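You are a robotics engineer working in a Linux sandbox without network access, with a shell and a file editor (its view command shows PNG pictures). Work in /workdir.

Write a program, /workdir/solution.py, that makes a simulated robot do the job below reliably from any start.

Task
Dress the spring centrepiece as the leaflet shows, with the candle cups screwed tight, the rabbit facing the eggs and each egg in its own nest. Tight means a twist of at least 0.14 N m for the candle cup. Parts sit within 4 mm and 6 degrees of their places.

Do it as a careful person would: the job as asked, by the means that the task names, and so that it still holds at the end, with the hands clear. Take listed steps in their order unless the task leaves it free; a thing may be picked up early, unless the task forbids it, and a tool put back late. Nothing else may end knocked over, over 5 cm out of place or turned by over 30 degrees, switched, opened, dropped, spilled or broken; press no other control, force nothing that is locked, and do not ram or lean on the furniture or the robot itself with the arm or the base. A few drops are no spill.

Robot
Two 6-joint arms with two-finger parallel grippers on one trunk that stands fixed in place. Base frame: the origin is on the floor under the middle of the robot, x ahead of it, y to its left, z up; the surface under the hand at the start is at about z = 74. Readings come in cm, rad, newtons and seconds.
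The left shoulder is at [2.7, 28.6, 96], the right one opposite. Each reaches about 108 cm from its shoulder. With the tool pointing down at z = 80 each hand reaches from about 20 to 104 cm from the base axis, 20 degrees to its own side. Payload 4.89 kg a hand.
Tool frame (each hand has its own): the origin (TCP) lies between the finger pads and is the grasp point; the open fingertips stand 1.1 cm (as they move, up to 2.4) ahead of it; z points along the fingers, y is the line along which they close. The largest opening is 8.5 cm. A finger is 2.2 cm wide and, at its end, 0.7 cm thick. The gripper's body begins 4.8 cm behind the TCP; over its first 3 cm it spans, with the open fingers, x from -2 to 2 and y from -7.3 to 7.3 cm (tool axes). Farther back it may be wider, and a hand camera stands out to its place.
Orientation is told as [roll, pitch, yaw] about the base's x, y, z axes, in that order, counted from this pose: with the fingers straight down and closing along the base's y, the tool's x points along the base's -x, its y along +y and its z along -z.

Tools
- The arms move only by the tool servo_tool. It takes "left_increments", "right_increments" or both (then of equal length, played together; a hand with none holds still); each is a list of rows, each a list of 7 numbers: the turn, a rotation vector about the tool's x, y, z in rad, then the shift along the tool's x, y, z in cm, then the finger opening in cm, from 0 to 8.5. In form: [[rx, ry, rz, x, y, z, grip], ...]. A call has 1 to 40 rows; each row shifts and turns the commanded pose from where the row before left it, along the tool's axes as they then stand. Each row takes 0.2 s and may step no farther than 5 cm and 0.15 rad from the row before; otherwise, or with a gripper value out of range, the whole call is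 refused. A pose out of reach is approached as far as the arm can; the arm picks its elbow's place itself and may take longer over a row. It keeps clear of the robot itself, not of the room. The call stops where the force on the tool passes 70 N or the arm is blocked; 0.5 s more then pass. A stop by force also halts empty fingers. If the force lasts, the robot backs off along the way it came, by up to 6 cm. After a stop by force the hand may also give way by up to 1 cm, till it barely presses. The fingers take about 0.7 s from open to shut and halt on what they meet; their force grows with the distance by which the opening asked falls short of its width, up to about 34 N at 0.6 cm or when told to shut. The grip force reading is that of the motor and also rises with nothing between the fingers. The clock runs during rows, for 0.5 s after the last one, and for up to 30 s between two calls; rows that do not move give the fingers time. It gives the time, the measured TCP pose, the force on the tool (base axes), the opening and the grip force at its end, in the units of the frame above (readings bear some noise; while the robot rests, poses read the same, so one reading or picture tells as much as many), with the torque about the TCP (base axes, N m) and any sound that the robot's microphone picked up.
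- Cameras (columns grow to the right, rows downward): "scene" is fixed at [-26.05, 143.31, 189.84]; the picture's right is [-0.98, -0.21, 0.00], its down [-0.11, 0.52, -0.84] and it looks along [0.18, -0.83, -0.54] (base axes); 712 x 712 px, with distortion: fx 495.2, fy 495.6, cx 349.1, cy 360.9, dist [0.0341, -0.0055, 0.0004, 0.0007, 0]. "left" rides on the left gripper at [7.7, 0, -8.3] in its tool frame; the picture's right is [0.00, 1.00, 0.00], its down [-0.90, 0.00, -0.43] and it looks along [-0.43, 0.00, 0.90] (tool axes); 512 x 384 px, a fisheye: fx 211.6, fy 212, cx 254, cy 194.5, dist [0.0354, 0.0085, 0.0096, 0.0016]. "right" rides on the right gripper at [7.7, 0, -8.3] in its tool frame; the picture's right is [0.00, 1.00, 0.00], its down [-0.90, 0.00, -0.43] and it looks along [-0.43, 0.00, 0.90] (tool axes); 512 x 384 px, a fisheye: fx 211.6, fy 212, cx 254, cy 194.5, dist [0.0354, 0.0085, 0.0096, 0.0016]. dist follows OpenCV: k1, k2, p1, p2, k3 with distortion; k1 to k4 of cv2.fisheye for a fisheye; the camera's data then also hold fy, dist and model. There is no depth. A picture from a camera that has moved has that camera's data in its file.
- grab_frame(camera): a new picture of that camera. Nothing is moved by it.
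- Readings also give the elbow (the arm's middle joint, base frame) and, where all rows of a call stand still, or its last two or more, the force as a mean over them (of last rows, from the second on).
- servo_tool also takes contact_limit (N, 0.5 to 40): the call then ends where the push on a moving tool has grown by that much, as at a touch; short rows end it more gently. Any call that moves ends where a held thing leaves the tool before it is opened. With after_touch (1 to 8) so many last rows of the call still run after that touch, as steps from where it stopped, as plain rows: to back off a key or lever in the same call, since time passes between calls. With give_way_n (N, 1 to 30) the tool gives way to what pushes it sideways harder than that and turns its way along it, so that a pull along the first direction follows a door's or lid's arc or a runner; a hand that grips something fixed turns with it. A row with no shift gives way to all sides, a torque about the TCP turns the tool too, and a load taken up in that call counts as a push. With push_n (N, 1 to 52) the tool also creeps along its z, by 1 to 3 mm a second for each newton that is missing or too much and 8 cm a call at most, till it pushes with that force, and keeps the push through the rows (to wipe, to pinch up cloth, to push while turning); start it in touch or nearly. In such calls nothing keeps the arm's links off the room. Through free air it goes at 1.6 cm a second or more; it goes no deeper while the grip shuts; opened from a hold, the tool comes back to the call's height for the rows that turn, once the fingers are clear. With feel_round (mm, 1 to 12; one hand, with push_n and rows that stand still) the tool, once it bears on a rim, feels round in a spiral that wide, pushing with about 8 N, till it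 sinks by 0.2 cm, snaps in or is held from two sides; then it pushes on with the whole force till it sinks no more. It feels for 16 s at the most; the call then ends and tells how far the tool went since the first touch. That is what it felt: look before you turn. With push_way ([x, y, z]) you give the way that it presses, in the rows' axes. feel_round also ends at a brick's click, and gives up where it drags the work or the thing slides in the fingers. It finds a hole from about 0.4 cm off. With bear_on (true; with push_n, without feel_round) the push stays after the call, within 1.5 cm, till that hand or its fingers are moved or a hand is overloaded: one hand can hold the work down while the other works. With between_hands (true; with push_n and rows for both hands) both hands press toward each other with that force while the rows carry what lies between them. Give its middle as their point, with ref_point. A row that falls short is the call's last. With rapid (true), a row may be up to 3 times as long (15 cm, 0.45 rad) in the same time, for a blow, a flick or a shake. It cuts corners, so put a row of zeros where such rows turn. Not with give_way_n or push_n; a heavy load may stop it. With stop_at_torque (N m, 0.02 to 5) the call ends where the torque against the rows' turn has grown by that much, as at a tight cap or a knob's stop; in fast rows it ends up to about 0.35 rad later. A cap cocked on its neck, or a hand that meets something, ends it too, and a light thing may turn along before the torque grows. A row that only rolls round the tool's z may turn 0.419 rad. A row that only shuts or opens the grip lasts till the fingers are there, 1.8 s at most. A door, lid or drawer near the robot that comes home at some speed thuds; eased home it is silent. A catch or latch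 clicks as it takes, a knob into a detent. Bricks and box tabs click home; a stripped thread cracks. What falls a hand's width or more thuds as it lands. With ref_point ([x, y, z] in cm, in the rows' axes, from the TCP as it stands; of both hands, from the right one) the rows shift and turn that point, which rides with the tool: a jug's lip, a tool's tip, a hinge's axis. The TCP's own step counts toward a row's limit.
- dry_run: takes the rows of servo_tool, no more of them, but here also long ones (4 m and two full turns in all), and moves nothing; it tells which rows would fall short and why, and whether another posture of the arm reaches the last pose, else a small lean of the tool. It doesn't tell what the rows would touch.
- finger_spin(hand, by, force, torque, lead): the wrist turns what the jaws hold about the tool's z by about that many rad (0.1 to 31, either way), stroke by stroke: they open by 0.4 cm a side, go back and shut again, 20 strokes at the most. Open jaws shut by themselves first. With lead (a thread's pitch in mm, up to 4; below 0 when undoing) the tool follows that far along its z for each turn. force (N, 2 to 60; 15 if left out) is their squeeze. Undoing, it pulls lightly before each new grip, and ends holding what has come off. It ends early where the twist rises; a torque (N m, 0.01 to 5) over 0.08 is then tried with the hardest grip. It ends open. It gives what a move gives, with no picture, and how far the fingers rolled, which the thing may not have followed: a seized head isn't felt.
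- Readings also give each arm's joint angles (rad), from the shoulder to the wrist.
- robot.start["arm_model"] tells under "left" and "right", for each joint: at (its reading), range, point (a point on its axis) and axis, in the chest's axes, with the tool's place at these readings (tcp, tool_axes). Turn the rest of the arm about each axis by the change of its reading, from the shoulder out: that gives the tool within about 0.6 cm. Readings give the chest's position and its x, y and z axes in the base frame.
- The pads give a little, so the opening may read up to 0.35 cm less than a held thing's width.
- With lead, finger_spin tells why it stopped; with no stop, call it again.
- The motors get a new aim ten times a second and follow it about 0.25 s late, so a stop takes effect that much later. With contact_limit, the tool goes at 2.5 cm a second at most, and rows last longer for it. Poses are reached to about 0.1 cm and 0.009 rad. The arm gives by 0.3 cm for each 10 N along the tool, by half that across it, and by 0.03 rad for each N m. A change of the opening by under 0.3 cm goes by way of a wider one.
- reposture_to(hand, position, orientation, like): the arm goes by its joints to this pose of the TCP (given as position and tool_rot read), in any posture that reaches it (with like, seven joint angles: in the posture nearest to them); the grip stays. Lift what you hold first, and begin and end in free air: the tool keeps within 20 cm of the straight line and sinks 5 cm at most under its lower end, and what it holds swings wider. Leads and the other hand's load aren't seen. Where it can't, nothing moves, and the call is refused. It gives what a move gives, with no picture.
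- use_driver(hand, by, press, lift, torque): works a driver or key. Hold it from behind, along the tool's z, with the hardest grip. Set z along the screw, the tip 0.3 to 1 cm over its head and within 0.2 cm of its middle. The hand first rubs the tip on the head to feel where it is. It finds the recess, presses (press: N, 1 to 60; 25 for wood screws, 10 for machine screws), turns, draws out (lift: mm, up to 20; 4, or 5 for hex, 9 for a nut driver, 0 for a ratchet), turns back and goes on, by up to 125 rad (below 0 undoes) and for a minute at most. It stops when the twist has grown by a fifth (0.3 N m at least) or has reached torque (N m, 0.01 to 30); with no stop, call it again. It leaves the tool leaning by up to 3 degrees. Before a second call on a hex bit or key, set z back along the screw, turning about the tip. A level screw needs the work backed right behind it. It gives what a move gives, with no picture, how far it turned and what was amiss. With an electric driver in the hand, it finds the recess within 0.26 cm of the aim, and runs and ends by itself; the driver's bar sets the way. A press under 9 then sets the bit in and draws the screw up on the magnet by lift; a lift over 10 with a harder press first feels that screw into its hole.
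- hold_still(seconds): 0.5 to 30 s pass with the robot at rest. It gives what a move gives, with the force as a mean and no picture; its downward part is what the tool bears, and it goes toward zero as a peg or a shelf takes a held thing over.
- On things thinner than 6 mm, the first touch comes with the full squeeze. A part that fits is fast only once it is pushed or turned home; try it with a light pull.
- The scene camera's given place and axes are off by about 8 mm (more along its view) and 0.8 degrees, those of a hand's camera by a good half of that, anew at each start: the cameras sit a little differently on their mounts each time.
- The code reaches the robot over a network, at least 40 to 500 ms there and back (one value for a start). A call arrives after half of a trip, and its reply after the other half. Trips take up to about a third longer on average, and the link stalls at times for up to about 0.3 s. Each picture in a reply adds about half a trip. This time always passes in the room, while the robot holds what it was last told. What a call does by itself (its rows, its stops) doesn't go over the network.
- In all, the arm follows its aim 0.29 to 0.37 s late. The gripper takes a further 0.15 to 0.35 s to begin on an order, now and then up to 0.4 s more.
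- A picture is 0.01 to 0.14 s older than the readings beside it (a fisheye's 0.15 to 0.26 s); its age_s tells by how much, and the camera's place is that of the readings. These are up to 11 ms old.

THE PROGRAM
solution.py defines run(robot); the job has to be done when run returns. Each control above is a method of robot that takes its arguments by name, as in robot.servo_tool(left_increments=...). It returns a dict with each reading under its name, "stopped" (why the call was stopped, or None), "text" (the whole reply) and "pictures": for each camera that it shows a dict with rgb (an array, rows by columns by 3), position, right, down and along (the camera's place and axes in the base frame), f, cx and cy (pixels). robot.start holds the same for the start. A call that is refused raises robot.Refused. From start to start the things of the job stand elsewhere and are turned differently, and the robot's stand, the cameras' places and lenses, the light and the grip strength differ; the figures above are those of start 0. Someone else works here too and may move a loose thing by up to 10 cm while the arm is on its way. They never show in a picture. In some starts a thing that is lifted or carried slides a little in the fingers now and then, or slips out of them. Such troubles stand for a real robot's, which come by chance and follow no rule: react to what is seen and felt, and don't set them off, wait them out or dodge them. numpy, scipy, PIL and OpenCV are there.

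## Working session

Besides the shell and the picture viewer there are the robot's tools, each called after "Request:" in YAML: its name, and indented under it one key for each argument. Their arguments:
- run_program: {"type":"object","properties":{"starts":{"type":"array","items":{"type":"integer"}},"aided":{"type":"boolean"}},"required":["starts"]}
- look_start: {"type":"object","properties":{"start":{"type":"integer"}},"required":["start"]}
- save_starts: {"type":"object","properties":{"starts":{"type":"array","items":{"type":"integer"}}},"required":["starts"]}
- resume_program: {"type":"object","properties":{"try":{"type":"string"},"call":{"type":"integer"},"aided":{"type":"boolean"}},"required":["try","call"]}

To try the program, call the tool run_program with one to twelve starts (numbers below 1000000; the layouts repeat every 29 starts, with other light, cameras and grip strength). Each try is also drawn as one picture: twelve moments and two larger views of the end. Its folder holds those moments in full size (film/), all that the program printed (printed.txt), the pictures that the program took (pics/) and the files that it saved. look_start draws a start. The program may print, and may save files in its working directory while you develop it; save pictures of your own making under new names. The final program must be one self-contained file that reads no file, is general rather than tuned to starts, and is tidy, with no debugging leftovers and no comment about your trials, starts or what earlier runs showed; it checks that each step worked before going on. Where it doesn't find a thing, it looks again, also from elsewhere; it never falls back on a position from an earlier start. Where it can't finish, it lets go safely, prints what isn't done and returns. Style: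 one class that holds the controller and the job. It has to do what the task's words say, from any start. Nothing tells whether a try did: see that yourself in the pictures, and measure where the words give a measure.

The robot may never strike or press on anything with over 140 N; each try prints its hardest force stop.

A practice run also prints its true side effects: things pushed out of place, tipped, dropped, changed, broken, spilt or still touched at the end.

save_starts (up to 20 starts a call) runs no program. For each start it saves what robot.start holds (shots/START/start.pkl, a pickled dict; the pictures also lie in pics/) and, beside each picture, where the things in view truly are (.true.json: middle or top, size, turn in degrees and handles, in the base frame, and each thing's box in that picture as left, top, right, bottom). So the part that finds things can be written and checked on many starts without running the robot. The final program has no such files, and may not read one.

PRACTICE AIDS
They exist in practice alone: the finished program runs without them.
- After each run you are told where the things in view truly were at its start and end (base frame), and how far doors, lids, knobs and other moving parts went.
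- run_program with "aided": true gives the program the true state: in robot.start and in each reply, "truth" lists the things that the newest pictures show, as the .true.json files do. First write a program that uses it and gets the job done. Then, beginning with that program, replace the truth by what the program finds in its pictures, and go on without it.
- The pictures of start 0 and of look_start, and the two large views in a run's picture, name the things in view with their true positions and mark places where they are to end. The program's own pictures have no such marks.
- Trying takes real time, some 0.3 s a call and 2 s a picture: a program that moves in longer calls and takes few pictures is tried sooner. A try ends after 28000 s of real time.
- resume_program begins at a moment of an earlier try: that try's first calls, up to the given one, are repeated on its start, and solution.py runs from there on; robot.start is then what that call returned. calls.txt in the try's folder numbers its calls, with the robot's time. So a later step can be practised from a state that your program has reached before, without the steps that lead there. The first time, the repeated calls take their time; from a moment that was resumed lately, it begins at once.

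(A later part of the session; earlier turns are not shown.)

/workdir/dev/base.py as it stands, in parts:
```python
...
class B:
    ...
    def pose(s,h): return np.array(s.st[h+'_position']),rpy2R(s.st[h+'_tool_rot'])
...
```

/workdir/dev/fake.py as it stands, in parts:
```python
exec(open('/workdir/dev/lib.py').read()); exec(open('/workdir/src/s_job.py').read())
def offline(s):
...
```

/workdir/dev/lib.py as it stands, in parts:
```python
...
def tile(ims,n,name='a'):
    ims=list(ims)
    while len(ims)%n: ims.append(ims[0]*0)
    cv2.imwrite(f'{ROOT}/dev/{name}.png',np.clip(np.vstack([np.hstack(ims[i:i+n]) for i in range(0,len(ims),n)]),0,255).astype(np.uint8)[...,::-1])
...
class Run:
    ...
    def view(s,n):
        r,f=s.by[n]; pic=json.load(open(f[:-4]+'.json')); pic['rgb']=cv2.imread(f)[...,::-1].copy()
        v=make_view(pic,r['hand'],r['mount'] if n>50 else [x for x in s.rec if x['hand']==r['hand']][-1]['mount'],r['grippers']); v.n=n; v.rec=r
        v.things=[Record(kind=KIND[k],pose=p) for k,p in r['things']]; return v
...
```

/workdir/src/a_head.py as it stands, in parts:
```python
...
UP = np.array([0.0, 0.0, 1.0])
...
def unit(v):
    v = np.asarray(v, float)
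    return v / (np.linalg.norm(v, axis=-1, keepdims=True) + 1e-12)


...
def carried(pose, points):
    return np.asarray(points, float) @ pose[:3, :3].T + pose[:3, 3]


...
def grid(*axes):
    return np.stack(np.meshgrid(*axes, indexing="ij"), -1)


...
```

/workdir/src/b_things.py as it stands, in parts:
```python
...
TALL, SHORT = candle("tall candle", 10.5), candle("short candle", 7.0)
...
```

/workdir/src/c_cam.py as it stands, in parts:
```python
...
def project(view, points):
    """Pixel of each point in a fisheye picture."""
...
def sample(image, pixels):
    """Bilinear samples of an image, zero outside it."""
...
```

```bash
cd /workdir && python dev/odd.py runs/021_start33 runs/021_start40 runs/021_start53 runs/021_start27 | cut -c1-200 | head -190
```

```text
===== runs/021_start33
[164 582] PLAN rabbit [47.53 32.43 73.96] lean 0 left [2.18 0. 2.03] cost 1.1 tilt 0 0 room 2.0 2.0
     [172 611] DROP rabbit [60.87 -2.11 88.02] rel bed [-2.84 14.38 14.06]
     [173 616] lose rabbit [ 66.33 -16.29 79.26]
     [173 616] TROUBLE fill RuntimeError('the rabbit slipped out of the fingers')
     [185 644] SEARCH rabbit [ 66.73 -16.25 76.96] (array([59.76, -2.85, 81.56]), 1)
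[277 890] PLAN boxwood ball [ 39.8 -48.51 75.55] lean 87 right [ 3.49 14.9 1. ] cost 3.1 tilt 42 45 room 1.5 1.4
     [286 920] DROP boxwood ball [ 60.5 -12.84 86.05] rel bed [-3.59 3.68 12.09]
     [287 925] lose boxwood ball [67.09 -1.36 79.35]
     [287 925] TROUBLE fill RuntimeError('the boxwood ball slipped out of the fingers')
     [297 943] SEARCH boxwood ball [67.08 -1.36 76.96] (array([ 63.09, -19.49, 79.34]), 44)
[297 943] PLAN boxwood ball [ 66.79 -21.05 75.16] lean 44 left [ 3.49 14.9 1. ] cost 3.9 tilt 37 20 room 0.7 1.6
     [307 988] TROUBLE fill RuntimeError("the left hand didn't get where it was sent (it fell short)")
[307 988] PLAN boxwood ball [ 66.74 -21. 75.2 ] lean 44 right [ 3.49 14.9 1. ] cost 4.4 tilt 37 20 room 0.7 1.6
     [311 997] lose boxwood ball [ 66.74 -21. 75.2 ]
     [321 1022] SEARCH boxwood ball [ 63.09 -19.37 76.96] (array([ 64.09, -20.61, 78.36]), 114)
     [321 1022] near 0.32 [ 1. -1.24 -1.04] [-82. 36.9 -85.6] AGAIN
[382 1206] PLAN boxwood ball [ 74.47 -54.94 75.67] lean 96 right RELAY [ 8.5 -38.58 1.85] cost 6.7 tilt 6 0 room 1.3 2.0
     [393 1234] held 0.83/1.2 [0.05 0.37 0.59] [-8.1 -0. 0.2] bed [0. 0.]
[422 1303] PLAN boxwood ball [ 60.07 -24.07 80.71] lean 114 right RELAY [-20.54 11.3 1.85] cost 21.7 tilt 24 0 room -0.0 2.0
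     [425 1320] near 0.57 [-0.13 -0.1 0.32] [ 2.6 -2.4 0.9] AGAIN
[425 1320] PLAN boxwood ball [ 59.9 -24.33 80.7 ] lean 110 right RELAY [-20.54 11.3 1.85] cost 22.9 tilt 20 0 room -0.0 2.0
     [429 1338] servo_tool right {'contact_limit': 6}  the force on the tool changed by as much as was asked [0.2, -0.8, 1.8] 1.51 [ 62.86 -21.76 84.59]
     [430 1340] TROUBLE fill RuntimeError('the fingers missed the boxwood ball')
[430 1340] PLAN boxwood ball [ 59.8 -24.32 80.68] lean 108 left RELAY [-20.54 11.3 1.85] cost 24.3 tilt 18 0 room -0.0 2.0
     [435 1363] servo_tool left {'contact_limit': 6}  the force on the tool changed by as much as was asked [0.2, 0.5, 2.0] 1.44 [ 62.89 -21.67 84.5 ]
     [436 1365] TROUBLE fill RuntimeError('the fingers missed the boxwood ball')
[436 1365] PLAN boxwood ball [ 59.8 -24.35 80.75] lean 110 right RELAY [-20.54 11.3 1.85] cost 24.2 tilt 20 0 room -0.0 2.0
     [441 1386] servo_tool right {'contact_limit': 6}  the force on the tool changed by as much as was asked [0.8, 0.5, 1.1] 1.51 [ 62.79 -21.79 84.58]
     [442 1388] TROUBLE fill RuntimeError('the fingers missed the boxwood ball')
[442 1388] PLAN boxwood ball [ 59.75 -24.44 80.68] lean 108 left RELAY [-15.32 5.71 1.85] cost 25.2 tilt 18 0 room -0.0 2.0
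     [446 1408] near 0.52 [-0.15 -0.16 -0.28] [ 1.1 4.5 11.7] AGAIN
[446 1408] PLAN boxwood ball [ 60.58 -25.38 80.6 ] lean 110 left RELAY [-20.54 11.3 1.85] cost 29.9 tilt 10 30 room -0.3 2.0
     [450 1430] lose boxwood ball [ 60.58 -25.38 80.6 ]
     [460 1451] SEARCH boxwood ball [ 63.72 -20.93 76.96] (array([ 63.94, -20.69, 78.5 ]), 136)
     [460 1451] near 0.23 [ 0.23 0.24 -0.1 ] [-20.3 15.4 2.3] AGAIN
     [460 1451] lose boxwood ball [ 61.8 -24.14 82.64]
     [460 1451] TROUBLE fill LookupError('no grasp takes the boxwood ball to its place')
[532 1622] PLAN short candle [43.37 12.1 73.96] lean 0 right [ 2.4 -7.8 4.67] cost 1.2 tilt 0 0 room 2.0 1.0
     [540 1646] DROP short candle [50.36 1.08 89.78] rel bed [-13.22 17.93 15.82]
     [541 1652] lose short candle [ 66.77 -24.08 82.65]
     [541 1652] TROUBLE fill RuntimeError('the short candle slipped out of the fingers')
     [551 1675] SEARCH boxwood ball [ 66.77 -24.07 76.96] (array([ 63.86, -20.65, 78.39]), 138)
     [551 1675] SEARCH short candle [ 66.77 -24.07 76.96] None
     [575 1742] SEARCH short candle None (array([50.62, 0.57, 77.46]), 0)
[575 1742] PLAN short candle [50.62 0.57 73.96] lean 0 left [ 2.4 -7.8 4.67] cost 1.9 tilt 15 15 room 1.7 0.8
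     [589 1784] servo_tool left {'push_n': 8, 'give_way_n': 2} None [-1.4, 0.3, 5.8] 3.95 [ 67. -24.06 83.33]
[611 1830] REVIEW
     [633 1869] lose boxwood ball [ 61.89 -24. 82.69]
     [633 1869] TROUBLE fill LookupError('no grasp takes the boxwood ball to its place')
     [642 1902] SEARCH boxwood ball [ 63.86 -20.65 76.96] (array([ 64.06, -20.62, 78.43]), 77)
[642 1902] PLAN boxwood ball [ 64.56 -26.26 77.18] lean 77 right [ -6.6 -14.9 1. ] cost 17.6 tilt 16 70 room 0.0 2.0
     [645 1941] near 0.58 [-0.16 0.17 0.44] [ 5.4 1.8 -5.9] AGAIN
[645 1941] PLAN boxwood ball [ 63.78 -25.96 77.09] lean 72 right RELAY [-18.68 -13.66 1.85] cost 17.4 tilt 14 20 room 0.1 2.0
     [648 1962] lose boxwood ball [ 63.78 -25.96 77.09]
     [658 1983] SEARCH boxwood ball [ 63.9 -20.45 76.96] (array([ 63.95, -20.62, 78.43]), 137)
     [658 1983] near 0.50 [ 0.05 -0.17 -0.45] [-65.3 9.4 -24.5] AGAIN
     [658 1983] lose boxwood ball [ 61.88 -24. 82.66]
     [658 1983] TROUBLE fill LookupError('no grasp takes the boxwood ball to its place')
[658 1983] REVIEW
     [689 2066] SEARCH boxwood ball [ 63.95 -20.62 76.96] (array([ 63.95, -20.64, 78.4 ]), 76)
[689 2066] PLAN boxwood ball [ 61.76 -25.82 76.97] lean 76 right [ -6.6 -14.9 1. ] cost 29.2 tilt 6 70 room -0.3 2.0
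     [692 2107] near 0.64 [-0.03 -0.07 0.26] [ 3.5 -0.2 -4.8] AGAIN
[692 2107] PLAN boxwood ball [ 61.31 -25.59 76.92] lean 73 right [ -6.6 -14.9 1. ] cost 22.1 tilt 14 70 room -0.1 2.0
     [696 2128] servo_tool right {'contact_limit': 6}  the force on the tool changed by as much as was asked [-0.3, 0.9, -0.8] 4.59 [ 63.61 -20.17 80.57]
     [697 2130] TROUBLE fill RuntimeError('the fingers missed the boxwood ball')
[697 2130] PLAN boxwood ball [ 60.96 -25.41 76.98] lean 74 left RELAY [-17.64 16.33 1.85] cost 23.4 tilt 4 25 room -0.0 2.0
     [702 2153] servo_tool left {'contact_limit': 6}  the force on the tool changed by as much as was asked [-0.1, 0.4, 0.8] 4.64 [ 64.31 -20.61 82.56]
     [703 2155] TROUBLE fill RuntimeError('the fingers missed the boxwood ball')
[703 2155] PLAN boxwood ball [ 60.38 -25.14 77.22] lean 76 left RELAY [-17.64 16.33 1.85] cost 34.0 tilt 29 20 room -0.4 2.0
     [707 2177] servo_tool left {'contact_limit': 6}  the force on the tool changed by as much as was asked [0.0, 0.2, 1.4] 4.64 [ 63.08 -19.86 80.88]
     [708 2179] TROUBLE fill RuntimeError('the fingers missed the boxwood ball')
[708 2179] PLAN boxwood ball [ 60.19 -25.03 77.21] lean 74 right RELAY [-18.68 -13.66 1.85] cost 28.7 tilt 29 20 room -0.2 2.0
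     [713 2205] servo_tool right {'contact_limit': 6}  the force on the tool changed by as much as was asked [-0.1, 0.5, 0.7] 4.65 [ 63.07 -19.86 80.92]
     [714 2207] TROUBLE fill RuntimeError('the fingers missed the boxwood ball')
[714 2207] PLAN boxwood ball [ 60.14 -24.98 77.19] lean 74 left RELAY [-17.64 16.33 1.85] cost 30.2 tilt 34 0 room -0.2 2.0
     [719 2232] servo_tool left {'contact_limit': 6}  the force on the tool changed by as much as was asked [-0.2, -0.2, 0.1] 4.64 [ 62.29 -20.39 80.89]
     [720 2234] TROUBLE fill RuntimeError('the fingers missed the boxwood ball')
[720 2234] PLAN boxwood ball [ 60.2 -25.06 77.1 ] lean 73 right RELAY [-18.68 -13.66 1.85] cost 32.2 tilt 29 20 room -0.2 2.0
     [725 2257] servo_tool right {'contact_limit': 6}  the force on the tool changed by as much as was asked [0.6, 0.0, 1.5] 4.65 [ 63.05 -19.87 80.91]
     [726 2259] TROUBLE fill RuntimeError('the fingers missed the boxwood ball')
[726 2259] PLAN boxwood ball [ 60.19 -25. 77.14] lean 73 left RELAY [-17.91 8.68 1.85] cost 31.5 tilt 34 0 room -0.2 2.0
     [731 2287] servo_tool left {'contact_limit': 6}  the force on the tool changed by as much as was asked [-0.2, -0.2, -0.2] 4.64 [ 62.64 -20.26 81.04]
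     [732 2289] TROUBLE fill RuntimeError('the fingers missed the boxwood ball')
[732 2289] PLAN boxwood ball [ 60.21 -24.85 77.34] lean 75 right RELAY [-18.68 -13.66 1.85] cost 33.1 tilt 33 0 room -0.3 2.0
     [736 2308] near 0.49 [-0.48 -0.21 0.15] [-0.1 -1.9 5.5] AGAIN
[736 2308] PLAN boxwood ball [ 60.2 -25.39 77.37] lean 73 right [ -6.6 -14.9 1. ] cost 25.6 tilt 29 70 room -0.1 2.0
     [739 2329] lose boxwood ball [ 60.2 -25.39 77.37]
     [750 2355] SEARCH boxwood ball [ 63.4 -20.85 76.96] None
     [774 2421] SEARCH boxwood ball None None
     [798 2487] SEARCH boxwood ball None (array([ 64.09, -20.35, 78.17]), 136)
     [798 2487] near 0.14 [ 0.69 0.5 -0.86] [-48.8 40.2 -16.4] AGAIN
===== runs/021_start40
[51 99] PLAN candle cup [53.74 26.34 73.96] lean 0 left [ 2.4 -7.8 3.33] cost 0.9 tilt 0 0 room 2.0 2.0
     [59 150] DROP candle cup [58.34 19.23 80.68] rel bed [-12.74 17.24 6.72]
     [60 156] lose candle cup [74.06 -5.43 81.14]
     [60 156] TROUBLE fill RuntimeError('the candle cup slipped out of the fingers')
     [71 178] SEARCH candle cup [74.07 -5.42 76.96] None
     [95 258] SEARCH candle cup None (array([57.95, 21.49, 76.16]), 0)
[313 1052] PLAN boxwood ball [ 72.63 -33.33 75.48] lean 87 right [ 3.49 -14.9 1. ] cost 3.5 tilt 42 45 room 1.3 1.4
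     [332 1122] servo_tool right {'push_n': 8, 'give_way_n': 2} None [-2.6, 1.1, 8.8] 3.58 [ 74.84 -12.12 81.78]
[360 1196] PLAN boxwood ball [ 86.08 -22.6 75.55] lean 89 right RELAY [ 19.77 -31.5 1.85] cost 6.5 tilt 1 0 room 1.9 2.0
     [367 1218] DROP boxwood ball [ 85.15 -23.7 83.84] rel bed [ 13.05 -26.35 9.88]
     [368 1225] lose boxwood ball [ 91.89 -28.61 78.33]
     [368 1225] TROUBLE fill RuntimeError('the boxwood ball slipped out of the fingers')
     [377 1242] SEARCH boxwood ball [ 91.91 -34.41 76.96] (array([ 90.87, -24.23, 75.76]), 90)
[412 1334] PLAN green egg [ 54.14 -11.84 73.96] lean 0 right [-6.6 -9.39 1.7 ] cost 1.2 tilt 0 0 room 2.0 1.0
     [420 1357] DROP green egg [62.36 -8.43 83.55] rel bed [ -9.37 -10.53 9.59]
     [421 1361] lose green egg [65.13 -7.28 79.45]
     [421 1361] TROUBLE fill RuntimeError('the green egg slipped out of the fingers')
     [431 1378] SEARCH green egg [65.13 -7.28 76.96] (array([64.88, -7.01, 77.9 ]), 108)
     [431 1378] lose green egg [63.26 -5.68 78.58]
     [431 1378] TROUBLE fill LookupError('no grasp takes the green egg to its place')
     [441 1398] SEARCH green egg [64.88 -7.01 76.96] (array([64.87, -6.99, 77.92]), 109)
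     [441 1398] lose green egg [63.24 -5.69 78.64]
     [441 1398] TROUBLE fill LookupError('no grasp takes the green egg to its place')
[495 1526] PLAN short candle [86.36 40.64 73.96] lean 0 left [ 2.4 -7.8 4.67] cost 1.5 tilt 0 0 room 2.0 1.0
     [509 1570] servo_tool left {'push_n': 8, 'give_way_n': 2} None [-0.3, 0.5, 7.5] 3.96 [73.93 -5.19 83.33]
[531 1616] REVIEW
     [561 1686] SEARCH green egg [64.87 -6.99 76.96] (array([64.83, -6.99, 77.94]), 105)
     [561 1686] lose green egg [63.17 -5.67 78.53]
     [561 1686] TROUBLE fill LookupError('no grasp takes the green egg to its place')
     [570 1706] SEARCH green egg [64.83 -6.99 76.96] (array([64.84, -7.01, 77.95]), 107)
     [570 1706] lose green egg [63.25 -5.63 78.59]
     [570 1706] TROUBLE fill LookupError('no grasp takes the green egg to its place')
[570 1706] REVIEW
     [601 1789] SEARCH green egg [64.84 -7.01 76.96] (array([64.84, -7.01, 77.97]), 105)
     [601 1789] lose green egg [63.16 -5.72 78.55]
     [601 1789] TROUBLE fill LookupError('no grasp takes the green egg to its place')
     [610 1814] SEARCH green egg [64.84 -7.01 76.96] (array([64.85, -7.01, 77.98]), 108)
     [610 1814] lose green egg [63.2 -5.73 78.67]
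     [610 1814] TROUBLE fill LookupError('no grasp takes the green egg to its place')
===== runs/021_start53
[50 82] PLAN candle cup [49.74 -9.7 74.05] lean 0 right [ 2.4 -7.8 3.33] cost 0.8 tilt 0 0 room 2.0 2.0
     [58 133] DROP candle cup [ 65.17 -20.5 80.77] rel bed [-3.04 -4.78 6.72]
     [59 136] lose candle cup [ 70.45 -23.9 80.8 ]
     [59 136] TROUBLE fill RuntimeError('the candle cup slipped out of the fingers')
     [69 158] SEARCH candle cup [ 70.46 -23.9 77.05] (array([ 65.17, -20.48, 79.03]), 1)
[201 659] PLAN rabbit [57.16 22.98 74.05] lean 0 left [2.18 0. 2.03] cost 1.1 tilt 0 0 room 2.0 2.0
     [209 681] DROP rabbit [65.88 -1.65 85.28] rel bed [-3.61 14.02 11.23]
     [210 686] lose rabbit [ 70.6 -16.05 79.61]
     [210 686] TROUBLE fill RuntimeError('the rabbit slipped out of the fingers')
     [220 704] SEARCH rabbit [ 71.02 -16.07 77.05] (array([65.01, -1.57, 81.69]), 1)
[262 830] PLAN carrot [ 65.17 -39.93 74.85] lean 0 right [-2.81 6.25 1. ] cost 0.9 tilt 0 0 room 2.0 1.5
     [275 864] servo_tool right {'push_n': 8, 'give_way_n': 2} None [0.6, 2.7, 2.0] 1.76 [66.23 -9.62 80.6 ]
[384 1116] PLAN boxwood ball [ 77.64 -53.12 75.73] lean 98 right RELAY [ 11.25 -36.1 1.85] cost 8.3 tilt 8 0 room 0.5 2.0
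     [387 1123] near 0.52 [-0.5 -0.07 -0.82] [10.1 2.3 -4.3] AGAIN
[387 1123] PLAN boxwood ball [ 77.61 -53.37 75.92] lean 108 right RELAY [ 11.25 -36.1 1.85] cost 10.5 tilt 18 0 room 1.0 2.0
     [398 1143] held 0.91/0.4 [0.16 0.11 1.26] [-14.8 0.1 1.3] bed [-0. -0.]
[445 1237] PLAN yellow egg [ 53.62 -45.68 74.05] lean 0 right [-6.6 -3.12 1.7 ] cost 0.8 tilt 0 0 room 2.0 1.2
     [453 1261] DROP yellow egg [ 60.78 -20.68 85.09] rel bed [-7.29 -5.37 11.04]
     [454 1264] lose yellow egg [ 61.39 -18.41 79.35]
     [454 1264] TROUBLE fill RuntimeError('the yellow egg slipped out of the fingers')
     [465 1282] SEARCH yellow egg [ 61.4 -18.4 77.05] (array([ 66.38, -12.54, 78.61]), 97)
     [465 1282] lose yellow egg [ 64.61 -11.26 78.89]
     [465 1282] TROUBLE fill LookupError('no grasp takes the yellow egg to its place')
     [475 1298] SEARCH yellow egg [ 66.38 -12.54 77.05] (array([ 66.34, -12.52, 78.61]), 94)
     [475 1298] lose yellow egg [ 64.51 -11.31 78.77]
     [475 1298] TROUBLE fill LookupError('no grasp takes the yellow egg to its place')
[475 1298] PLAN blue egg [ 52.91 -31.91 74.05] lean 0 right [-6.6 3.12 1.7 ] cost 0.8 tilt 0 0 room 2.0 1.2
     [482 1317] TROUBLE fill RuntimeError('the fingers missed the blue egg')
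[482 1317] PLAN blue egg [ 52.91 -31.91 74.05] lean 0 left [-6.6 3.12 1.7 ] cost 1.4 tilt 0 0 room 2.0 1.2
     [486 1325] lose blue egg [ 52.91 -31.91 74.05]
     [497 1350] SEARCH yellow egg [ 52.91 -31.91 77.05] None
     [497 1350] SEARCH blue egg [ 52.91 -31.91 77.05] (array([ 54.23, -25.23, 76.25]), 0)
     [497 1350] near 0.59 [ 1.32 6.68 -0. ] [-0. -0. 0.] AGAIN
[574 1522] REVIEW
     [606 1589] SEARCH yellow egg [ 66.34 -12.52 77.05] (array([ 66.35, -12.53, 78.61]), 97)
     [606 1589] lose yellow egg [ 64.59 -11.22 78.88]
     [606 1589] TROUBLE fill LookupError('no grasp takes the yellow egg to its place')
     [615 1606] SEARCH yellow egg [ 66.35 -12.53 77.05] (array([ 66.32, -12.51, 78.58]), 96)
     [615 1606] lose yellow egg [ 64.63 -11.13 78.8 ]
     [615 1606] TROUBLE fill LookupError('no grasp takes the yellow egg to its place')
[615 1606] REVIEW
     [648 1680] SEARCH yellow egg [ 66.32 -12.51 77.05] (array([ 66.34, -12.5 , 78.56]), 97)
     [648 1680] lose yellow egg [ 64.59 -11.2 78.83]
     [648 1680] TROUBLE fill LookupError('no grasp takes the yellow egg to its place')
     [657 1697] SEARCH yellow egg [ 66.34 -12.5 77.05] (array([ 66.36, -12.51, 78.59]), 95)
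     [657 1697] lose yellow egg [ 64.65 -11.14 78.8 ]
     [657 1697] TROUBLE fill LookupError('no grasp takes the yellow egg to its place')
===== runs/021_start27
[80 260] PLAN candle cup [55. 10.56 74.01] lean 0 left [2.4 7.8 3.33] cost 0.9 tilt 0 0 room 1.8 2.0
     [87 276] TROUBLE fill RuntimeError('the fingers missed the candle cup')
[87 276] PLAN candle cup [54.99 10.58 74.01] lean 0 right [2.4 7.8 3.33] cost 1.1 tilt 0 0 room 2.0 2.0
     [91 285] lose candle cup [54.99 10.58 74.01]
     [102 303] SEARCH candle cup [54.99 10.58 77.01] (array([52.85, 19.47, 76.21]), 0)
     [102 303] near 0.12 [-2.15 8.89 -0. ] [ 0. -0. -0.] AGAIN
[185 609] PLAN rabbit [55.81 41.61 74.01] lean 0 left [2.18 0. 2.03] cost 1.5 tilt 0 0 room 2.0 2.0
     [193 633] DROP rabbit [72.12 2.45 85.16] rel bed [ 0.92 3.67 11.15]
     [194 637] lose rabbit [73.36 -1.32 79.43]
```

```bash
cd /workdir && cat > /tmp/v.py <<'E'
exec(open('/workdir/dev/lib.py').read())
def zoom(v,c,half=7,size=300):
    c=np.array(c,float); e=v.pose[:3,3]; l=unit(c-e)
    r=unit(np.cross(l,UP+[.01,0,0])); dn=np.cross(l,r)
    g=grid(*[np.linspace(-half,half,size)]*2); im=np.ascontiguousarray(sample(v.rgb,project(v,c+g[...,:1]*dn+g[...,1:]*r)))
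    cv2.putText(im,str(v.n),(4,16),0,.6,(255,255,0),2); return im
ims=[]
for name,a,b,c in [('021_start39',603,611,[80,-4,79]),('021_start33',312,321,[64,-20.6,78.4]),('021_start40',422,431,[64.9,-7,78]),('021_start53',455,465,[66.4,-12.5,78.6])]:
    R=Run(name); ns=[n for n in R.by if a<=n<=b][:3]
    ims+=[zoom(R.view(n),c) for n in ns]
tile(ims,3)
E
python /tmp/v.py
```

```text
(no output)
```

View /workdir/dev/a.png

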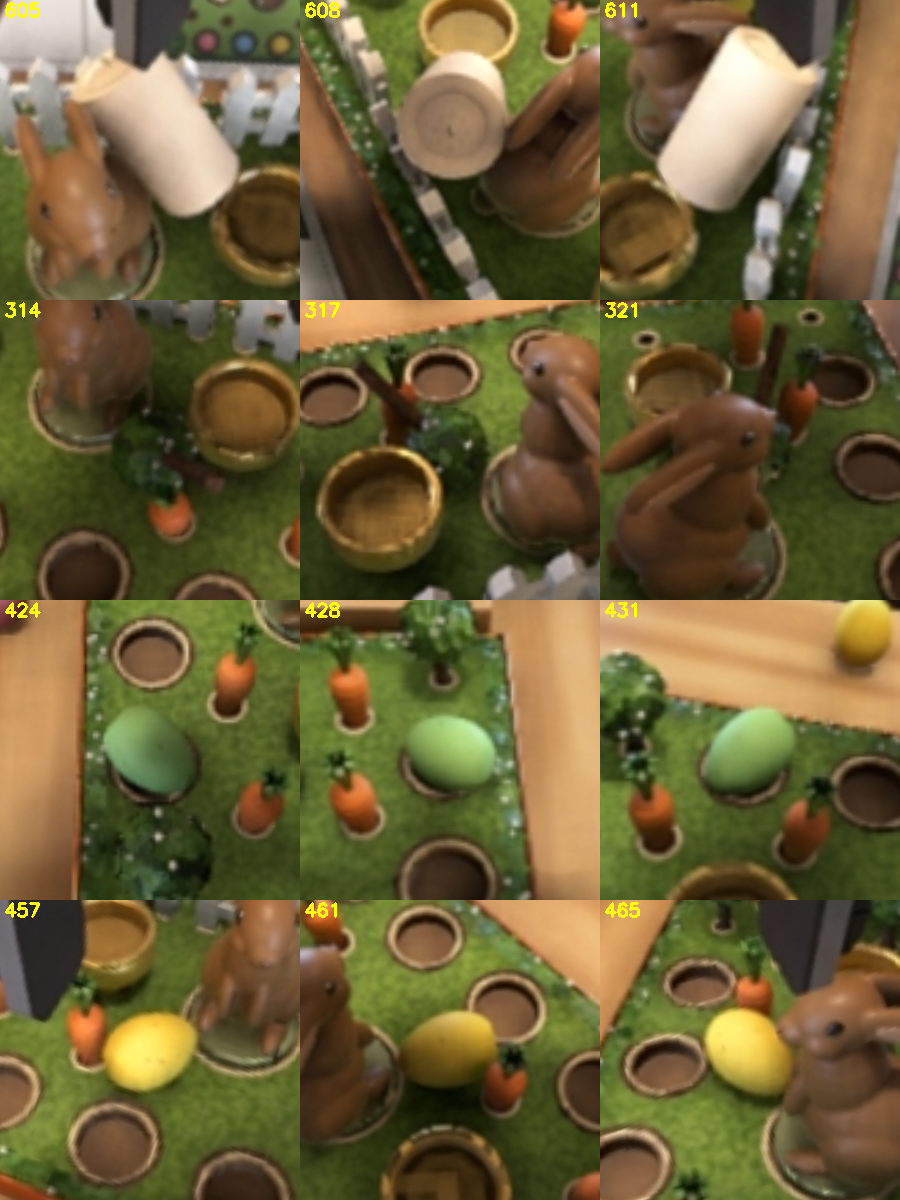

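```bash
cd /workdir && for d in runs/01[5-9]_* runs/02*; do python - "$d" <<'E'
import sys,re
d=sys.argv[1]
try: L=open(d+'/log.txt').read().split('\n')
except: sys.exit()
plan=''
for i,l in enumerate(L):
    if 'PLAN' in l: plan=l
    if 'slipped' in l and not any('DROP' in x for x in L[max(0,i-4):i]):
        print(d, re.sub(' +',' ',plan)[:110]); 
        for x in L[i-2:i+4]: print('      ',re.sub(' +',' ',x)[:150])
E
done
```

```text
runs/016_start5 [162 506] PLAN rabbit [66.69 20.07 73.99] lean 0 left [2.18 0. 2.03] cost 1.5 tilt 15 15 room 2.0 2.0 cpu 69
       [170 524] lose rabbit [67.63 17.39 85.09]
       [170 524] servo_tool left {} stopped in row 9 (left hand): the held thing left the tool; the commanded pose is now the measured one [0.2, 0.6, 0.0] 0.
       [170 524] TROUBLE fill RuntimeError('the rabbit slipped out of the fingers')
       [179 537] SEARCH rabbit [67.73 16.89 89.88] (array([65.77, 18.46, 78.79]), 0)
       [179 537] PLAN rabbit [65.94 18.82 73.99] lean 0 left [2.18 0. 2.03] cost 1.6 tilt 15 15 room 2.0 2.0 cpu 75
       [183 552] near 0.79 [ 0.01 0.01 -0. ] [ 0. -0. 0.1] 
runs/017_start16 [419 1066] PLAN tall candle [71.9 48.25 73.98] lean 0 left [2.4 7.8 4.67] cost 0.9 tilt 0 0 room 2.0 2.0 cpu 1
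       [426 1088] lose tall candle [65.04 13.87 86.64]
       [426 1088] servo_tool left {} stopped in row 25 (left hand): the held thing left the tool; the commanded pose is now the measured one [0.2, -0.2, 0.1]
       [426 1088] TROUBLE fill RuntimeError('the tall candle slipped out of the fingers')
       [436 1108] SEARCH tall candle [65.02 13.84 91.89] (array([66.79, 26.77, 78.54]), 90)
       [436 1108] PLAN tall candle [66.66 21.52 78.55] lean 90 left [2.4 7.8 4.67] cost 6.3 tilt 45 45 room 1.9 2.0 cpu 147
       [440 1123] near 0.77 [-0.04 0. -0.11] [-1.4 0. 0.5] 
runs/020_start23 [223 749] PLAN carrot [ 74.9 -36.06 74.78] lean 0 right [-2.81 6.25 1. ] cost 1.0 tilt 0 0 room 2.0 1.5 cpu 13
       [235 782] lose carrot [72.13 -7.6 74.48]
       [235 782] servo_tool right {'contact_limit': 4} stopped in row 19 (right hand): the held thing left the tool; the commanded pose is now the measured o
       [235 782] TROUBLE fill RuntimeError('the carrot slipped out of the fingers')
       [235 782] PLAN carrot [ 80.07 -36.01 74.78] lean 0 right [-2.81 6.25 1. ] cost 1.0 tilt 0 0 room 2.0 1.5 cpu 139
       [238 789] near 0.73 [ 0.01 -0.04 0. ] [0.2 0.1 0. ] 
       [241 798] width 1.78 1.78
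runs/020_start24 [502 1398] PLAN carrot [ 49.19 -21.71 74.42] lean 83 right [ -2. -12.2 1. ] cost 21.8 tilt 53 30 room -0.1 2.0
       [505 1414] near 0.80 [ 0. -0.04 -0.01] [-1.6 -0.6 -0.3] 
       [508 1423] lose carrot [ 49.29 -21.64 76.25]
       [508 1423] TROUBLE fill RuntimeError('the carrot slipped out of the fingers')
       [517 1445] SEARCH carrot [ 50.46 -25.1 76.81] (array([ 49.71, -24.76, 74.88]), 83)
       [517 1445] PLAN carrot [ 48.68 -21.23 74.42] lean 83 right [ -2. -12.2 1. ] cost 30.0 tilt 53 30 room -0.3 2.0 cpu 191
       [520 1463] near 0.78 [ 0.02 -0.01 -0. ] [-0.4 -0.1 0.1] 
runs/021_start28 [218 746] PLAN rabbit [55.44 12.02 74.04] lean 0 right [2.18 0. 2.03] cost 1.0 tilt 0 0 room 2.0 2.0 cpu 227
       [226 770] lose rabbit [55.57 11.82 85.17]
       [226 770] servo_tool right {} stopped in row 8 (right hand): the held thing left the tool; the commanded pose is now the measured one [0.7, -0.3, 0.6]
       [226 770] TROUBLE fill RuntimeError('the rabbit slipped out of the fingers')
       [237 788] SEARCH rabbit [55.85 12.1 77.04] (array([55.09, 11.18, 78.84]), 0)
       [237 788] PLAN rabbit [54.79 10.91 74.04] lean 0 right [2.18 0. 2.03] cost 1.8 tilt 15 15 room 2.0 2.0 cpu 245
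       [241 816] near 0.77 [-0.02 -0.01 -0. ] [-0. 0. 0.1] 
runs/021_start37 [194 650] PLAN rabbit [64.18 -2.04 79.64] lean 95 left RELAY [-18.7 -3.48 0. ] cost 28.0 tilt 52 45 room -0.2 
       [198 692] near 0.62 [-0.01 -0.02 0.07] [ 0. -0.5 -0.3] 
       [201 705] lose rabbit [64.13 -2.29 81.38]
       [201 705] TROUBLE fill RuntimeError('the rabbit slipped out of the fingers')
       [213 731] SEARCH rabbit [61.78 -6.47 77. ] (array([63.22, -3.96, 79. ]), 93)
       [213 731] PLAN rabbit [65.8 0.1 79.22] lean 93 right RELAY [-18.88 -2.94 0. ] cost 32.4 tilt 49 45 room -0.3 2.0 cpu 307
       [217 774] near 0.65 [-0.09 0.02 0.05] [-5.7 -6.4 -1. ] 
runs/021_start39 [712 1883] PLAN tall candle [68.37 42.06 73.98] lean 0 left [2.4 7.8 4.67] cost 1.0 tilt 0 0 room 2.0 2.0 cpu 
       [719 1908] lose tall candle [68.4 41.53 86.62]
       [719 1908] servo_tool left {} stopped in row 8 (left hand): the held thing left the tool; the commanded pose is now the measured one [-0.1, -0.1, 0.0]
       [719 1908] TROUBLE fill RuntimeError('the tall candle slipped out of the fingers')
       [729 1930] SEARCH tall candle [68.42 41.56 76.98] (array([68.29, 42.26, 79.23]), 0)
       [729 1930] PLAN tall candle [68.29 42.26 73.98] lean 0 left [2.4 7.8 4.67] cost 1.7 tilt 15 15 room 2.0 2.0 cpu 324
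       [732 1940] near 0.73 [-0.02 0.01 -0. ] [-0. -0. -0.] 
```

```bash
cd /workdir && python dev/odd.py runs/021_start27 runs/021_start37 | cut -c1-170 | grep -n -A22 'DROP' | head -150
```

```text
9:     [193 633] DROP rabbit [72.12 2.45 85.16] rel bed [ 0.92 3.67 11.15]
10-     [194 637] lose rabbit [73.36 -1.32 79.43]
11-     [194 637] TROUBLE fill RuntimeError('the rabbit slipped out of the fingers')
12-     [205 657] SEARCH rabbit [73.76 -1.3 77.01] None
13-     [230 728] SEARCH rabbit None (array([69.66, -5.63, 79.18]), 103)
14-[230 728] PLAN rabbit [70.34 -0.99 80.27] lean 103 right RELAY [ 6.15 -41.1 0. ] cost 37.7 tilt 58 45 room -0.5 2.0
15-     [234 770] servo_tool right {'contact_limit': 6}  the force on the tool changed by as much as was asked [0.0, 0.3, 1.9] 7.6 [69.74 -7.45 80.76]
16-     [235 772] TROUBLE fill RuntimeError('the fingers missed the rabbit')
17-[235 772] PLAN rabbit [70.25 -1. 80.4 ] lean 103 right RELAY [-13.59 26.97 0. ] cost 38.2 tilt 44 60 room -0.5 2.0
18-     [239 788] servo_tool right {'contact_limit': 6}  the force on the tool changed by as much as was asked [-0.3, -1.3, 0.4] 7.66 [69.77 -7.18 81.27]
19-     [240 790] TROUBLE fill RuntimeError('the fingers missed the rabbit')
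20-[240 790] PLAN rabbit [70.22 -1.03 80.51] lean 105 right RELAY [-13.59 26.97 0. ] cost 40.4 tilt 45 60 room -0.4 2.0
21-     [244 799] servo_tool right {'contact_limit': 6}  the force on the tool changed by as much as was asked [-0.4, -1.8, 1.2] 7.68 [69.93 -7.15 81.33]
22-     [245 801] TROUBLE fill RuntimeError('the fingers missed the rabbit')
23-[245 801] PLAN rabbit [70.24 -1.03 80.51] lean 105 right RELAY [-13.59 26.97 0. ] cost 42.3 tilt 45 60 room -0.4 2.0
24-     [249 811] servo_tool right {'contact_limit': 6}  the force on the tool changed by as much as was asked [-1.2, -2.0, 1.2] 7.64 [69.89 -7.17 81.27]
25-     [250 813] TROUBLE fill RuntimeError('the fingers missed the rabbit')
26-[250 813] PLAN rabbit [70.24 -1.03 80.5 ] lean 105 right RELAY [-13.59 26.97 0. ] cost 44.0 tilt 45 60 room -0.4 2.0
27-     [254 823] servo_tool right {'contact_limit': 6}  the force on the tool changed by as much as was asked [-0.8, -1.9, 0.7] 7.64 [69.8 -7.16 81.32]
28-     [255 825] TROUBLE fill RuntimeError('the fingers missed the rabbit')
29-[255 825] PLAN rabbit [70.25 -1.04 80.48] lean 104 right RELAY [-13.59 26.97 0. ] cost 46.3 tilt 45 60 room -0.4 2.0
30-     [259 835] servo_tool right {'contact_limit': 6}  the force on the tool changed by as much as was asked [-0.4, -0.5, 0.5] 7.65 [69.81 -7.17 81.36]
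31-     [260 836] TROUBLE fill RuntimeError('the fingers missed the rabbit')
--
67:     [558 1525] DROP yellow egg [52.29 -4.1 83.74] rel bed [-19.17 -1.93 9.73]
68-     [559 1529] lose yellow egg [64.91 -4.55 79.51]
69-     [559 1529] servo_tool left {} None [-0.8, 0.4, 1.1] 0.0 [64.17 -4.18 82.95] ['heard: thud, thud']
70-     [559 1529] TROUBLE fill RuntimeError('the yellow egg slipped out of the fingers')
71-     [570 1546] SEARCH yellow egg [64.9 -4.55 77.01] None
72-     [594 1586] SEARCH yellow egg None None
73-     [618 1625] TROUBLE look_for LookupError("the yellow egg wasn't found")
74-     [642 1661] SEARCH yellow egg None None
75-     [666 1699] TROUBLE fill LookupError("the yellow egg wasn't found")
76-     [690 1736] SEARCH yellow egg None None
77-     [714 1776] TROUBLE fill LookupError("the yellow egg wasn't found")
78-[749 1844] PLAN short candle [63.19 47.39 74.01] lean 0 left [ 2.4 -7.8 4.67] cost 1.4 tilt 0 0 room 2.0 1.0
79:     [757 1869] DROP short candle [66.54 30.59 86.63] rel bed [-3.29 32.03 12.62]
80-     [758 1875] lose short candle [74.2 -8.92 82.8 ]
81-     [758 1875] TROUBLE fill RuntimeError('the short candle slipped out of the fingers')
82-     [768 1896] SEARCH yellow egg [74.21 -8.93 77.01] None
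83-     [768 1896] SEARCH short candle [74.21 -8.93 77.01] None
84-     [792 1949] SEARCH yellow egg None None
85-     [792 1949] SEARCH short candle None (array([66.59, 30.61, 79.88]), 1)
86-[827 2031] REVIEW
87-     [848 2062] lose rabbit [69.62 -0.8 79.83]
88-     [848 2062] TROUBLE fill LookupError('no grasp takes the rabbit to its place')
89-     [857 2085] SEARCH yellow egg [68.08 -5.33 77.01] None
90-     [857 2085] SEARCH rabbit [68.08 -5.33 77.01] (array([68.33, -4.92, 79.1 ]), 97)
91-     [857 2085] lose rabbit [70.13 -0.48 79.61]
92-     [857 2085] TROUBLE fill LookupError('no grasp takes the rabbit to its place')
93-     [881 2151] SEARCH yellow egg None None
94-     [881 2151] SEARCH rabbit None (array([68.26, -4.85, 79.35]), 97)
95-     [905 2219] SEARCH yellow egg None None
96-     [905 2219] TROUBLE fill LookupError("the yellow egg wasn't found")
97-     [929 2257] SEARCH yellow egg None None
98-     [953 2294] TROUBLE fill LookupError("the yellow egg wasn't found")
99-[953 2294] REVIEW
100-     [973 2326] lose rabbit [69.9 -0.35 79.9 ]
101-     [973 2326] TROUBLE fill LookupError('no grasp takes the rabbit to its place')
--
118:     [181 620] DROP rabbit [65.61 0.56 88.16] rel bed [ 1.8 1.91 14.15]
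119-     [182 624] lose rabbit [66.34 -1.28 79.35]
120-     [182 624] TROUBLE fill RuntimeError('the rabbit slipped out of the fingers')
121-     [194 650] SEARCH rabbit [66.73 -1.24 77. ] (array([61.9 , -6.26, 79.27]), 95)
122-[194 650] PLAN rabbit [64.18 -2.04 79.64] lean 95 left RELAY [-18.7 -3.48 0. ] cost 28.0 tilt 52 45 room -0.2 2.0
123-     [201 705] lose rabbit [64.13 -2.29 81.38]
124-     [201 705] TROUBLE fill RuntimeError('the rabbit slipped out of the fingers')
125-     [213 731] SEARCH rabbit [61.78 -6.47 77. ] (array([63.22, -3.96, 79. ]), 93)
126-[213 731] PLAN rabbit [65.8 0.1 79.22] lean 93 right RELAY [-18.88 -2.94 0. ] cost 32.4 tilt 49 45 room -0.3 2.0
127-     [218 779] servo_tool right {'contact_limit': 6}  the force on the tool changed by as much as was asked [0.3, 0.5, 2.7] 7.66 [62.12 -4.75 80.81]
128-     [219 781] TROUBLE fill RuntimeError('the fingers missed the rabbit')
129-[219 781] PLAN rabbit [65.77 0.09 79.16] lean 93 right RELAY [-18.63 -2.43 0. ] cost 25.4 tilt 36 60 room -0.1 2.0
130-     [224 795] servo_tool right {'contact_limit': 6}  the force on the tool changed by as much as was asked [-1.2, 0.4, 1.0] 7.66 [62.83 -3.99 80.75]
131-     [225 797] TROUBLE fill RuntimeError('the fingers missed the rabbit')
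132-[225 797] PLAN rabbit [65.75 0.09 79.15] lean 92 left RELAY [-16.88 31. 0. ] cost 26.6 tilt 49 45 room -0.1 2.0
133-     [230 814] servo_tool left {'contact_limit': 6}  the force on the tool changed by as much as was asked [1.3, 0.5, 1.7] 7.62 [62.17 -4.71 80.75]
134-     [231 816] TROUBLE fill RuntimeError('the fingers missed the rabbit')
135-[231 816] PLAN rabbit [65.7 0.08 79.15] lean 92 right RELAY [-18.7 -3.48 0. ] cost 26.4 tilt 49 45 room -0.1 2.0
136-     [236 835] servo_tool right {'contact_limit': 6}  the force on the tool changed by as much as was asked [0.0, 0.9, 3.1] 7.66 [62.42 -4.65 80.64]
137-     [237 837] TROUBLE fill RuntimeError('the fingers missed the rabbit')
138-[237 837] PLAN rabbit [65.84 0.03 79.12] lean 92 left RELAY [-16.88 31. 0. ] cost 27.3 tilt 36 60 room -0.1 2.0
139-     [242 852] servo_tool left {'contact_limit': 6}  the force on the tool changed by as much as was asked [-0.9, 0.4, 1.4] 7.62 [62.7 -4.31 80.8 ]
140-     [243 854] TROUBLE fill RuntimeError('the fingers missed the rabbit')
--
154:     [502 1532] DROP yellow egg [ 47.61 -17.69 83.6 ] rel bed [-17.59 -14.95 9.6 ]
155-     [503 1536] lose yellow egg [57.58 -5.09 79.33]
156-     [503 1536] TROUBLE fill RuntimeError('the yellow egg slipped out of the fingers')
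157-     [514 1556] SEARCH yellow egg [57.58 -5.1 77. ] (array([ 47. , -14.23, 75.73]), 100)
158-[586 1721] PLAN short candle [48.46 16.42 74. ] lean 0 left [ 2.4 -7.8 4.67] cost 1.2 tilt 0 0 room 2.0 1.0
159:     [595 1746] DROP short candle [55.94 6.14 86.69] rel bed [-7.69 8.27 12.69]
160-     [596 1751] lose short candle [67.19 -9.16 82.82]
161-     [596 1751] servo_tool left {} None [-0.1, -0.4, 0.5] 0.0 [67.07 -9.09 87.36] ['heard: thud']
162-     [596 1751] TROUBLE fill RuntimeError('the short candle slipped out of the fingers')
163-     [607 1769] SEARCH short candle [67.19 -9.15 77. ] None
164-     [631 1828] SEARCH short candle None (array([ 91.91, -53.09, 78.18]), 11)
165-[631 1828] PLAN short candle [ 91.28 -52.84 74.75] lean 11 right [ 2.4 -7.8 4.67] cost 27.6 tilt 19 30 room -0.4 1.8
166-     [635 1844] servo_tool right {'contact_limit': 6}  the force on the tool changed by as much as was asked [-0.6, -0.3, 1.1] 5.01 [ 91.45 -52.93 82.93]
167-     [636 1846] TROUBLE fill RuntimeError('the fingers missed the short candle')
168-[636 1846] PLAN short candle [ 90.91 -52.46 74.95] lean 18 right [ 2.4 -7.8 4.67] cost 31.6 tilt 40 57 room -0.4 1.3
169-     [639 1853] near 0.60 [ 0.13 0.22 -0.18] [-3.2 -7.6 -0.5] AGAIN
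170-[639 1853] PLAN short candle [ 91.49 -52.43 74.65] lean 10 right [ 2.4 -7.8 4.67] cost 29.3 tilt 13 15 room -0.4 1.9
171-     [642 1865] near 0.68 [-0.18 -0.14 0.25] [-6.1 8.8 1.9] AGAIN
172-[642 1865] PLAN short candle [ 90.77 -52.96 74.98] lean 16 right [ 2.4 -7.8 4.67] cost 30.6 tilt 32 45 room -0.4 1.7
173-     [645 1877] near 0.67 [ 0.32 -0.03 -0.28] [ 2.7 -2.5 -0.8] AGAIN
174-[645 1877] PLAN short candle [ 91.25 -52.82 74.67] lean 14 right [ 2.4 -7.8 4.67] cost 30.9 tilt 36 45 room -0.4 1.7
175-     [649 1894] servo_tool right {'contact_limit': 6}  the force on the tool changed by as much as was asked [-0.7, 0.7, 2.7] 5.03 [ 91.64 -50.49 82.29]
176-     [650 1896] TROUBLE fill RuntimeError('the fingers missed the short candle')
177-[650 1896] PLAN short candle [ 91.5 -53.05 74.5 ] lean 13 right [ 2.4 -7.8 4.67] cost 32.2 tilt 34 45 room -0.4 1.5
178-     [655 1918] servo_tool right {'contact_limit': 6}  the force on the tool changed by as much as was asked [0.2, 0.0, 1.7] 5.04 [ 91.13 -51.7 82.37]
179-     [656 1920] TROUBLE fill RuntimeError('the fingers missed the short candle')
180-[656 1920] PLAN short candle [ 91.03 -53.11 74.75] lean 17 right [ 2.4 -7.8 4.67] cost 32.2 tilt 40 57 room -0.4 1.3
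181-     [659 1931] lose spool [ 91.86 -53.01 74. ]
```

```bash
cd /workdir && grep -H 'PLAN.*t candle\|PLAN tall candle' runs/01[5-9]_*/log.txt runs/02*/log.txt | grep -v 'lean 0 ' | sed 's/  */ /g' | cut -c1-150 | grep -v 'room -0'; grep -n -A14 '436 1108. PLAN' runs/017_start16/log.txt | cut -c1-150
```

```text
runs/017_start16/log.txt:[436 1108] PLAN tall candle [66.66 21.52 78.55] lean 90 left [2.4 7.8 4.67] cost 6.3 tilt 45 45 room 1.9 2.0 cpu 147
runs/021_start27/log.txt:[792 1949] PLAN short candle [66.55 30.64 76.38] lean 1 right [ 2.4 -7.8 4.67] cost 2.3 tilt 15 15 room 2.0 0.8 cpu 582
133:[436 1108] PLAN tall candle [66.66 21.52 78.55] lean 90 left  [2.4  7.8  4.67] cost 6.3 tilt 45 45 room 1.9 2.0 cpu 147
134-[440 1123]   near 0.77 [-0.04  0.   -0.11] [-1.4  0.   0.5] 
135-[443 1131]   width 3.95 3.95
136-[448 1143]   held 0.87/1.4 [-0.03  0.03 -0.04] [-2.  -3.5  0. ] bed [-0.  0.] 
137-[449 1148]   lower True [0.04 0.05 0.12] [-0.3, -0.4, 0.2]
138-[454 1153]   inspect tall candle True 0.90/1.5 [-0.07  0.08  0.12] [0.2 0.5 0. ]
139-[454 1153] REVIEW
140-[476 1185]   inspect carrot True 0.66/3.5 [-0.06  0.    0.01] [-1.  -2.5  0. ]
141-[476 1185]   inspect carrot True 0.69/3.4 [-0.03 -0.08  0.04] [ 0.2 -1.   0. ]
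142-[476 1185]   inspect carrot True 0.65/3.4 [-0.09  0.04  0.04] [ 3.  -0.9 -0. ]
143-[476 1185]   inspect carrot True 0.71/3.4 [-0.03 -0.01 -0.06] [-2.4 -1.8  0. ]
144-[476 1185]   inspect boxwood ball True 0.71/3.7 [0.03 0.06 0.  ] [ 0.1  0.1 -0. ]
145-[476 1185]   inspect boxwood ball True 0.63/3.1 [ 0.17 -0.18  0.14] [ 2.2 -0.1  0. ]
146-[476 1185]   inspect boxwood ball True 0.69/3.7 [ 0.11 -0.04  0.04] [-0.3  0.9  0. ]
147-[476 1185]   inspect boxwood ball True 0.56/2.8 [-0.03 -0.07 -0.09] [ 0.5  0.3 -0. ]
```

```bash
cd /workdir && cat >> dev/lib.py <<'E'
def zoom(v,c,half=7,size=300):
    c=np.array(c,float); e=v.pose[:3,3]; l=unit(c-e)
    r=unit(np.cross(l,UP+[.01,0,0])); dn=np.cross(l,r)
    g=grid(*[np.linspace(-half,half,size)]*2); im=np.ascontiguousarray(sample(v.rgb,project(v,c+g[...,:1]*dn+g[...,1:]*r)))
    cv2.putText(im,str(v.n),(4,16),0,.6,(255,255,0),2); return im
E
cat > /tmp/v.py <<'E'
exec(open('/workdir/dev/lib.py').read())
R=Run('017_start16'); ims=[]
for n in [n for n in R.by if 427<=n<=476]:
    v=R.view(n); p=[t.pose for t in v.things if t.kind is TALL]
    c=carried(p[0],TALL.core) if p and n<449 else [66.79,26.77,78.54] if n<449 else carried(v.rec['bed'],[2.4,7.8,11])
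    ims.append(zoom(v,c,8))
tile(ims,5)
E
python /tmp/v.py
```

```text
(no output)
```

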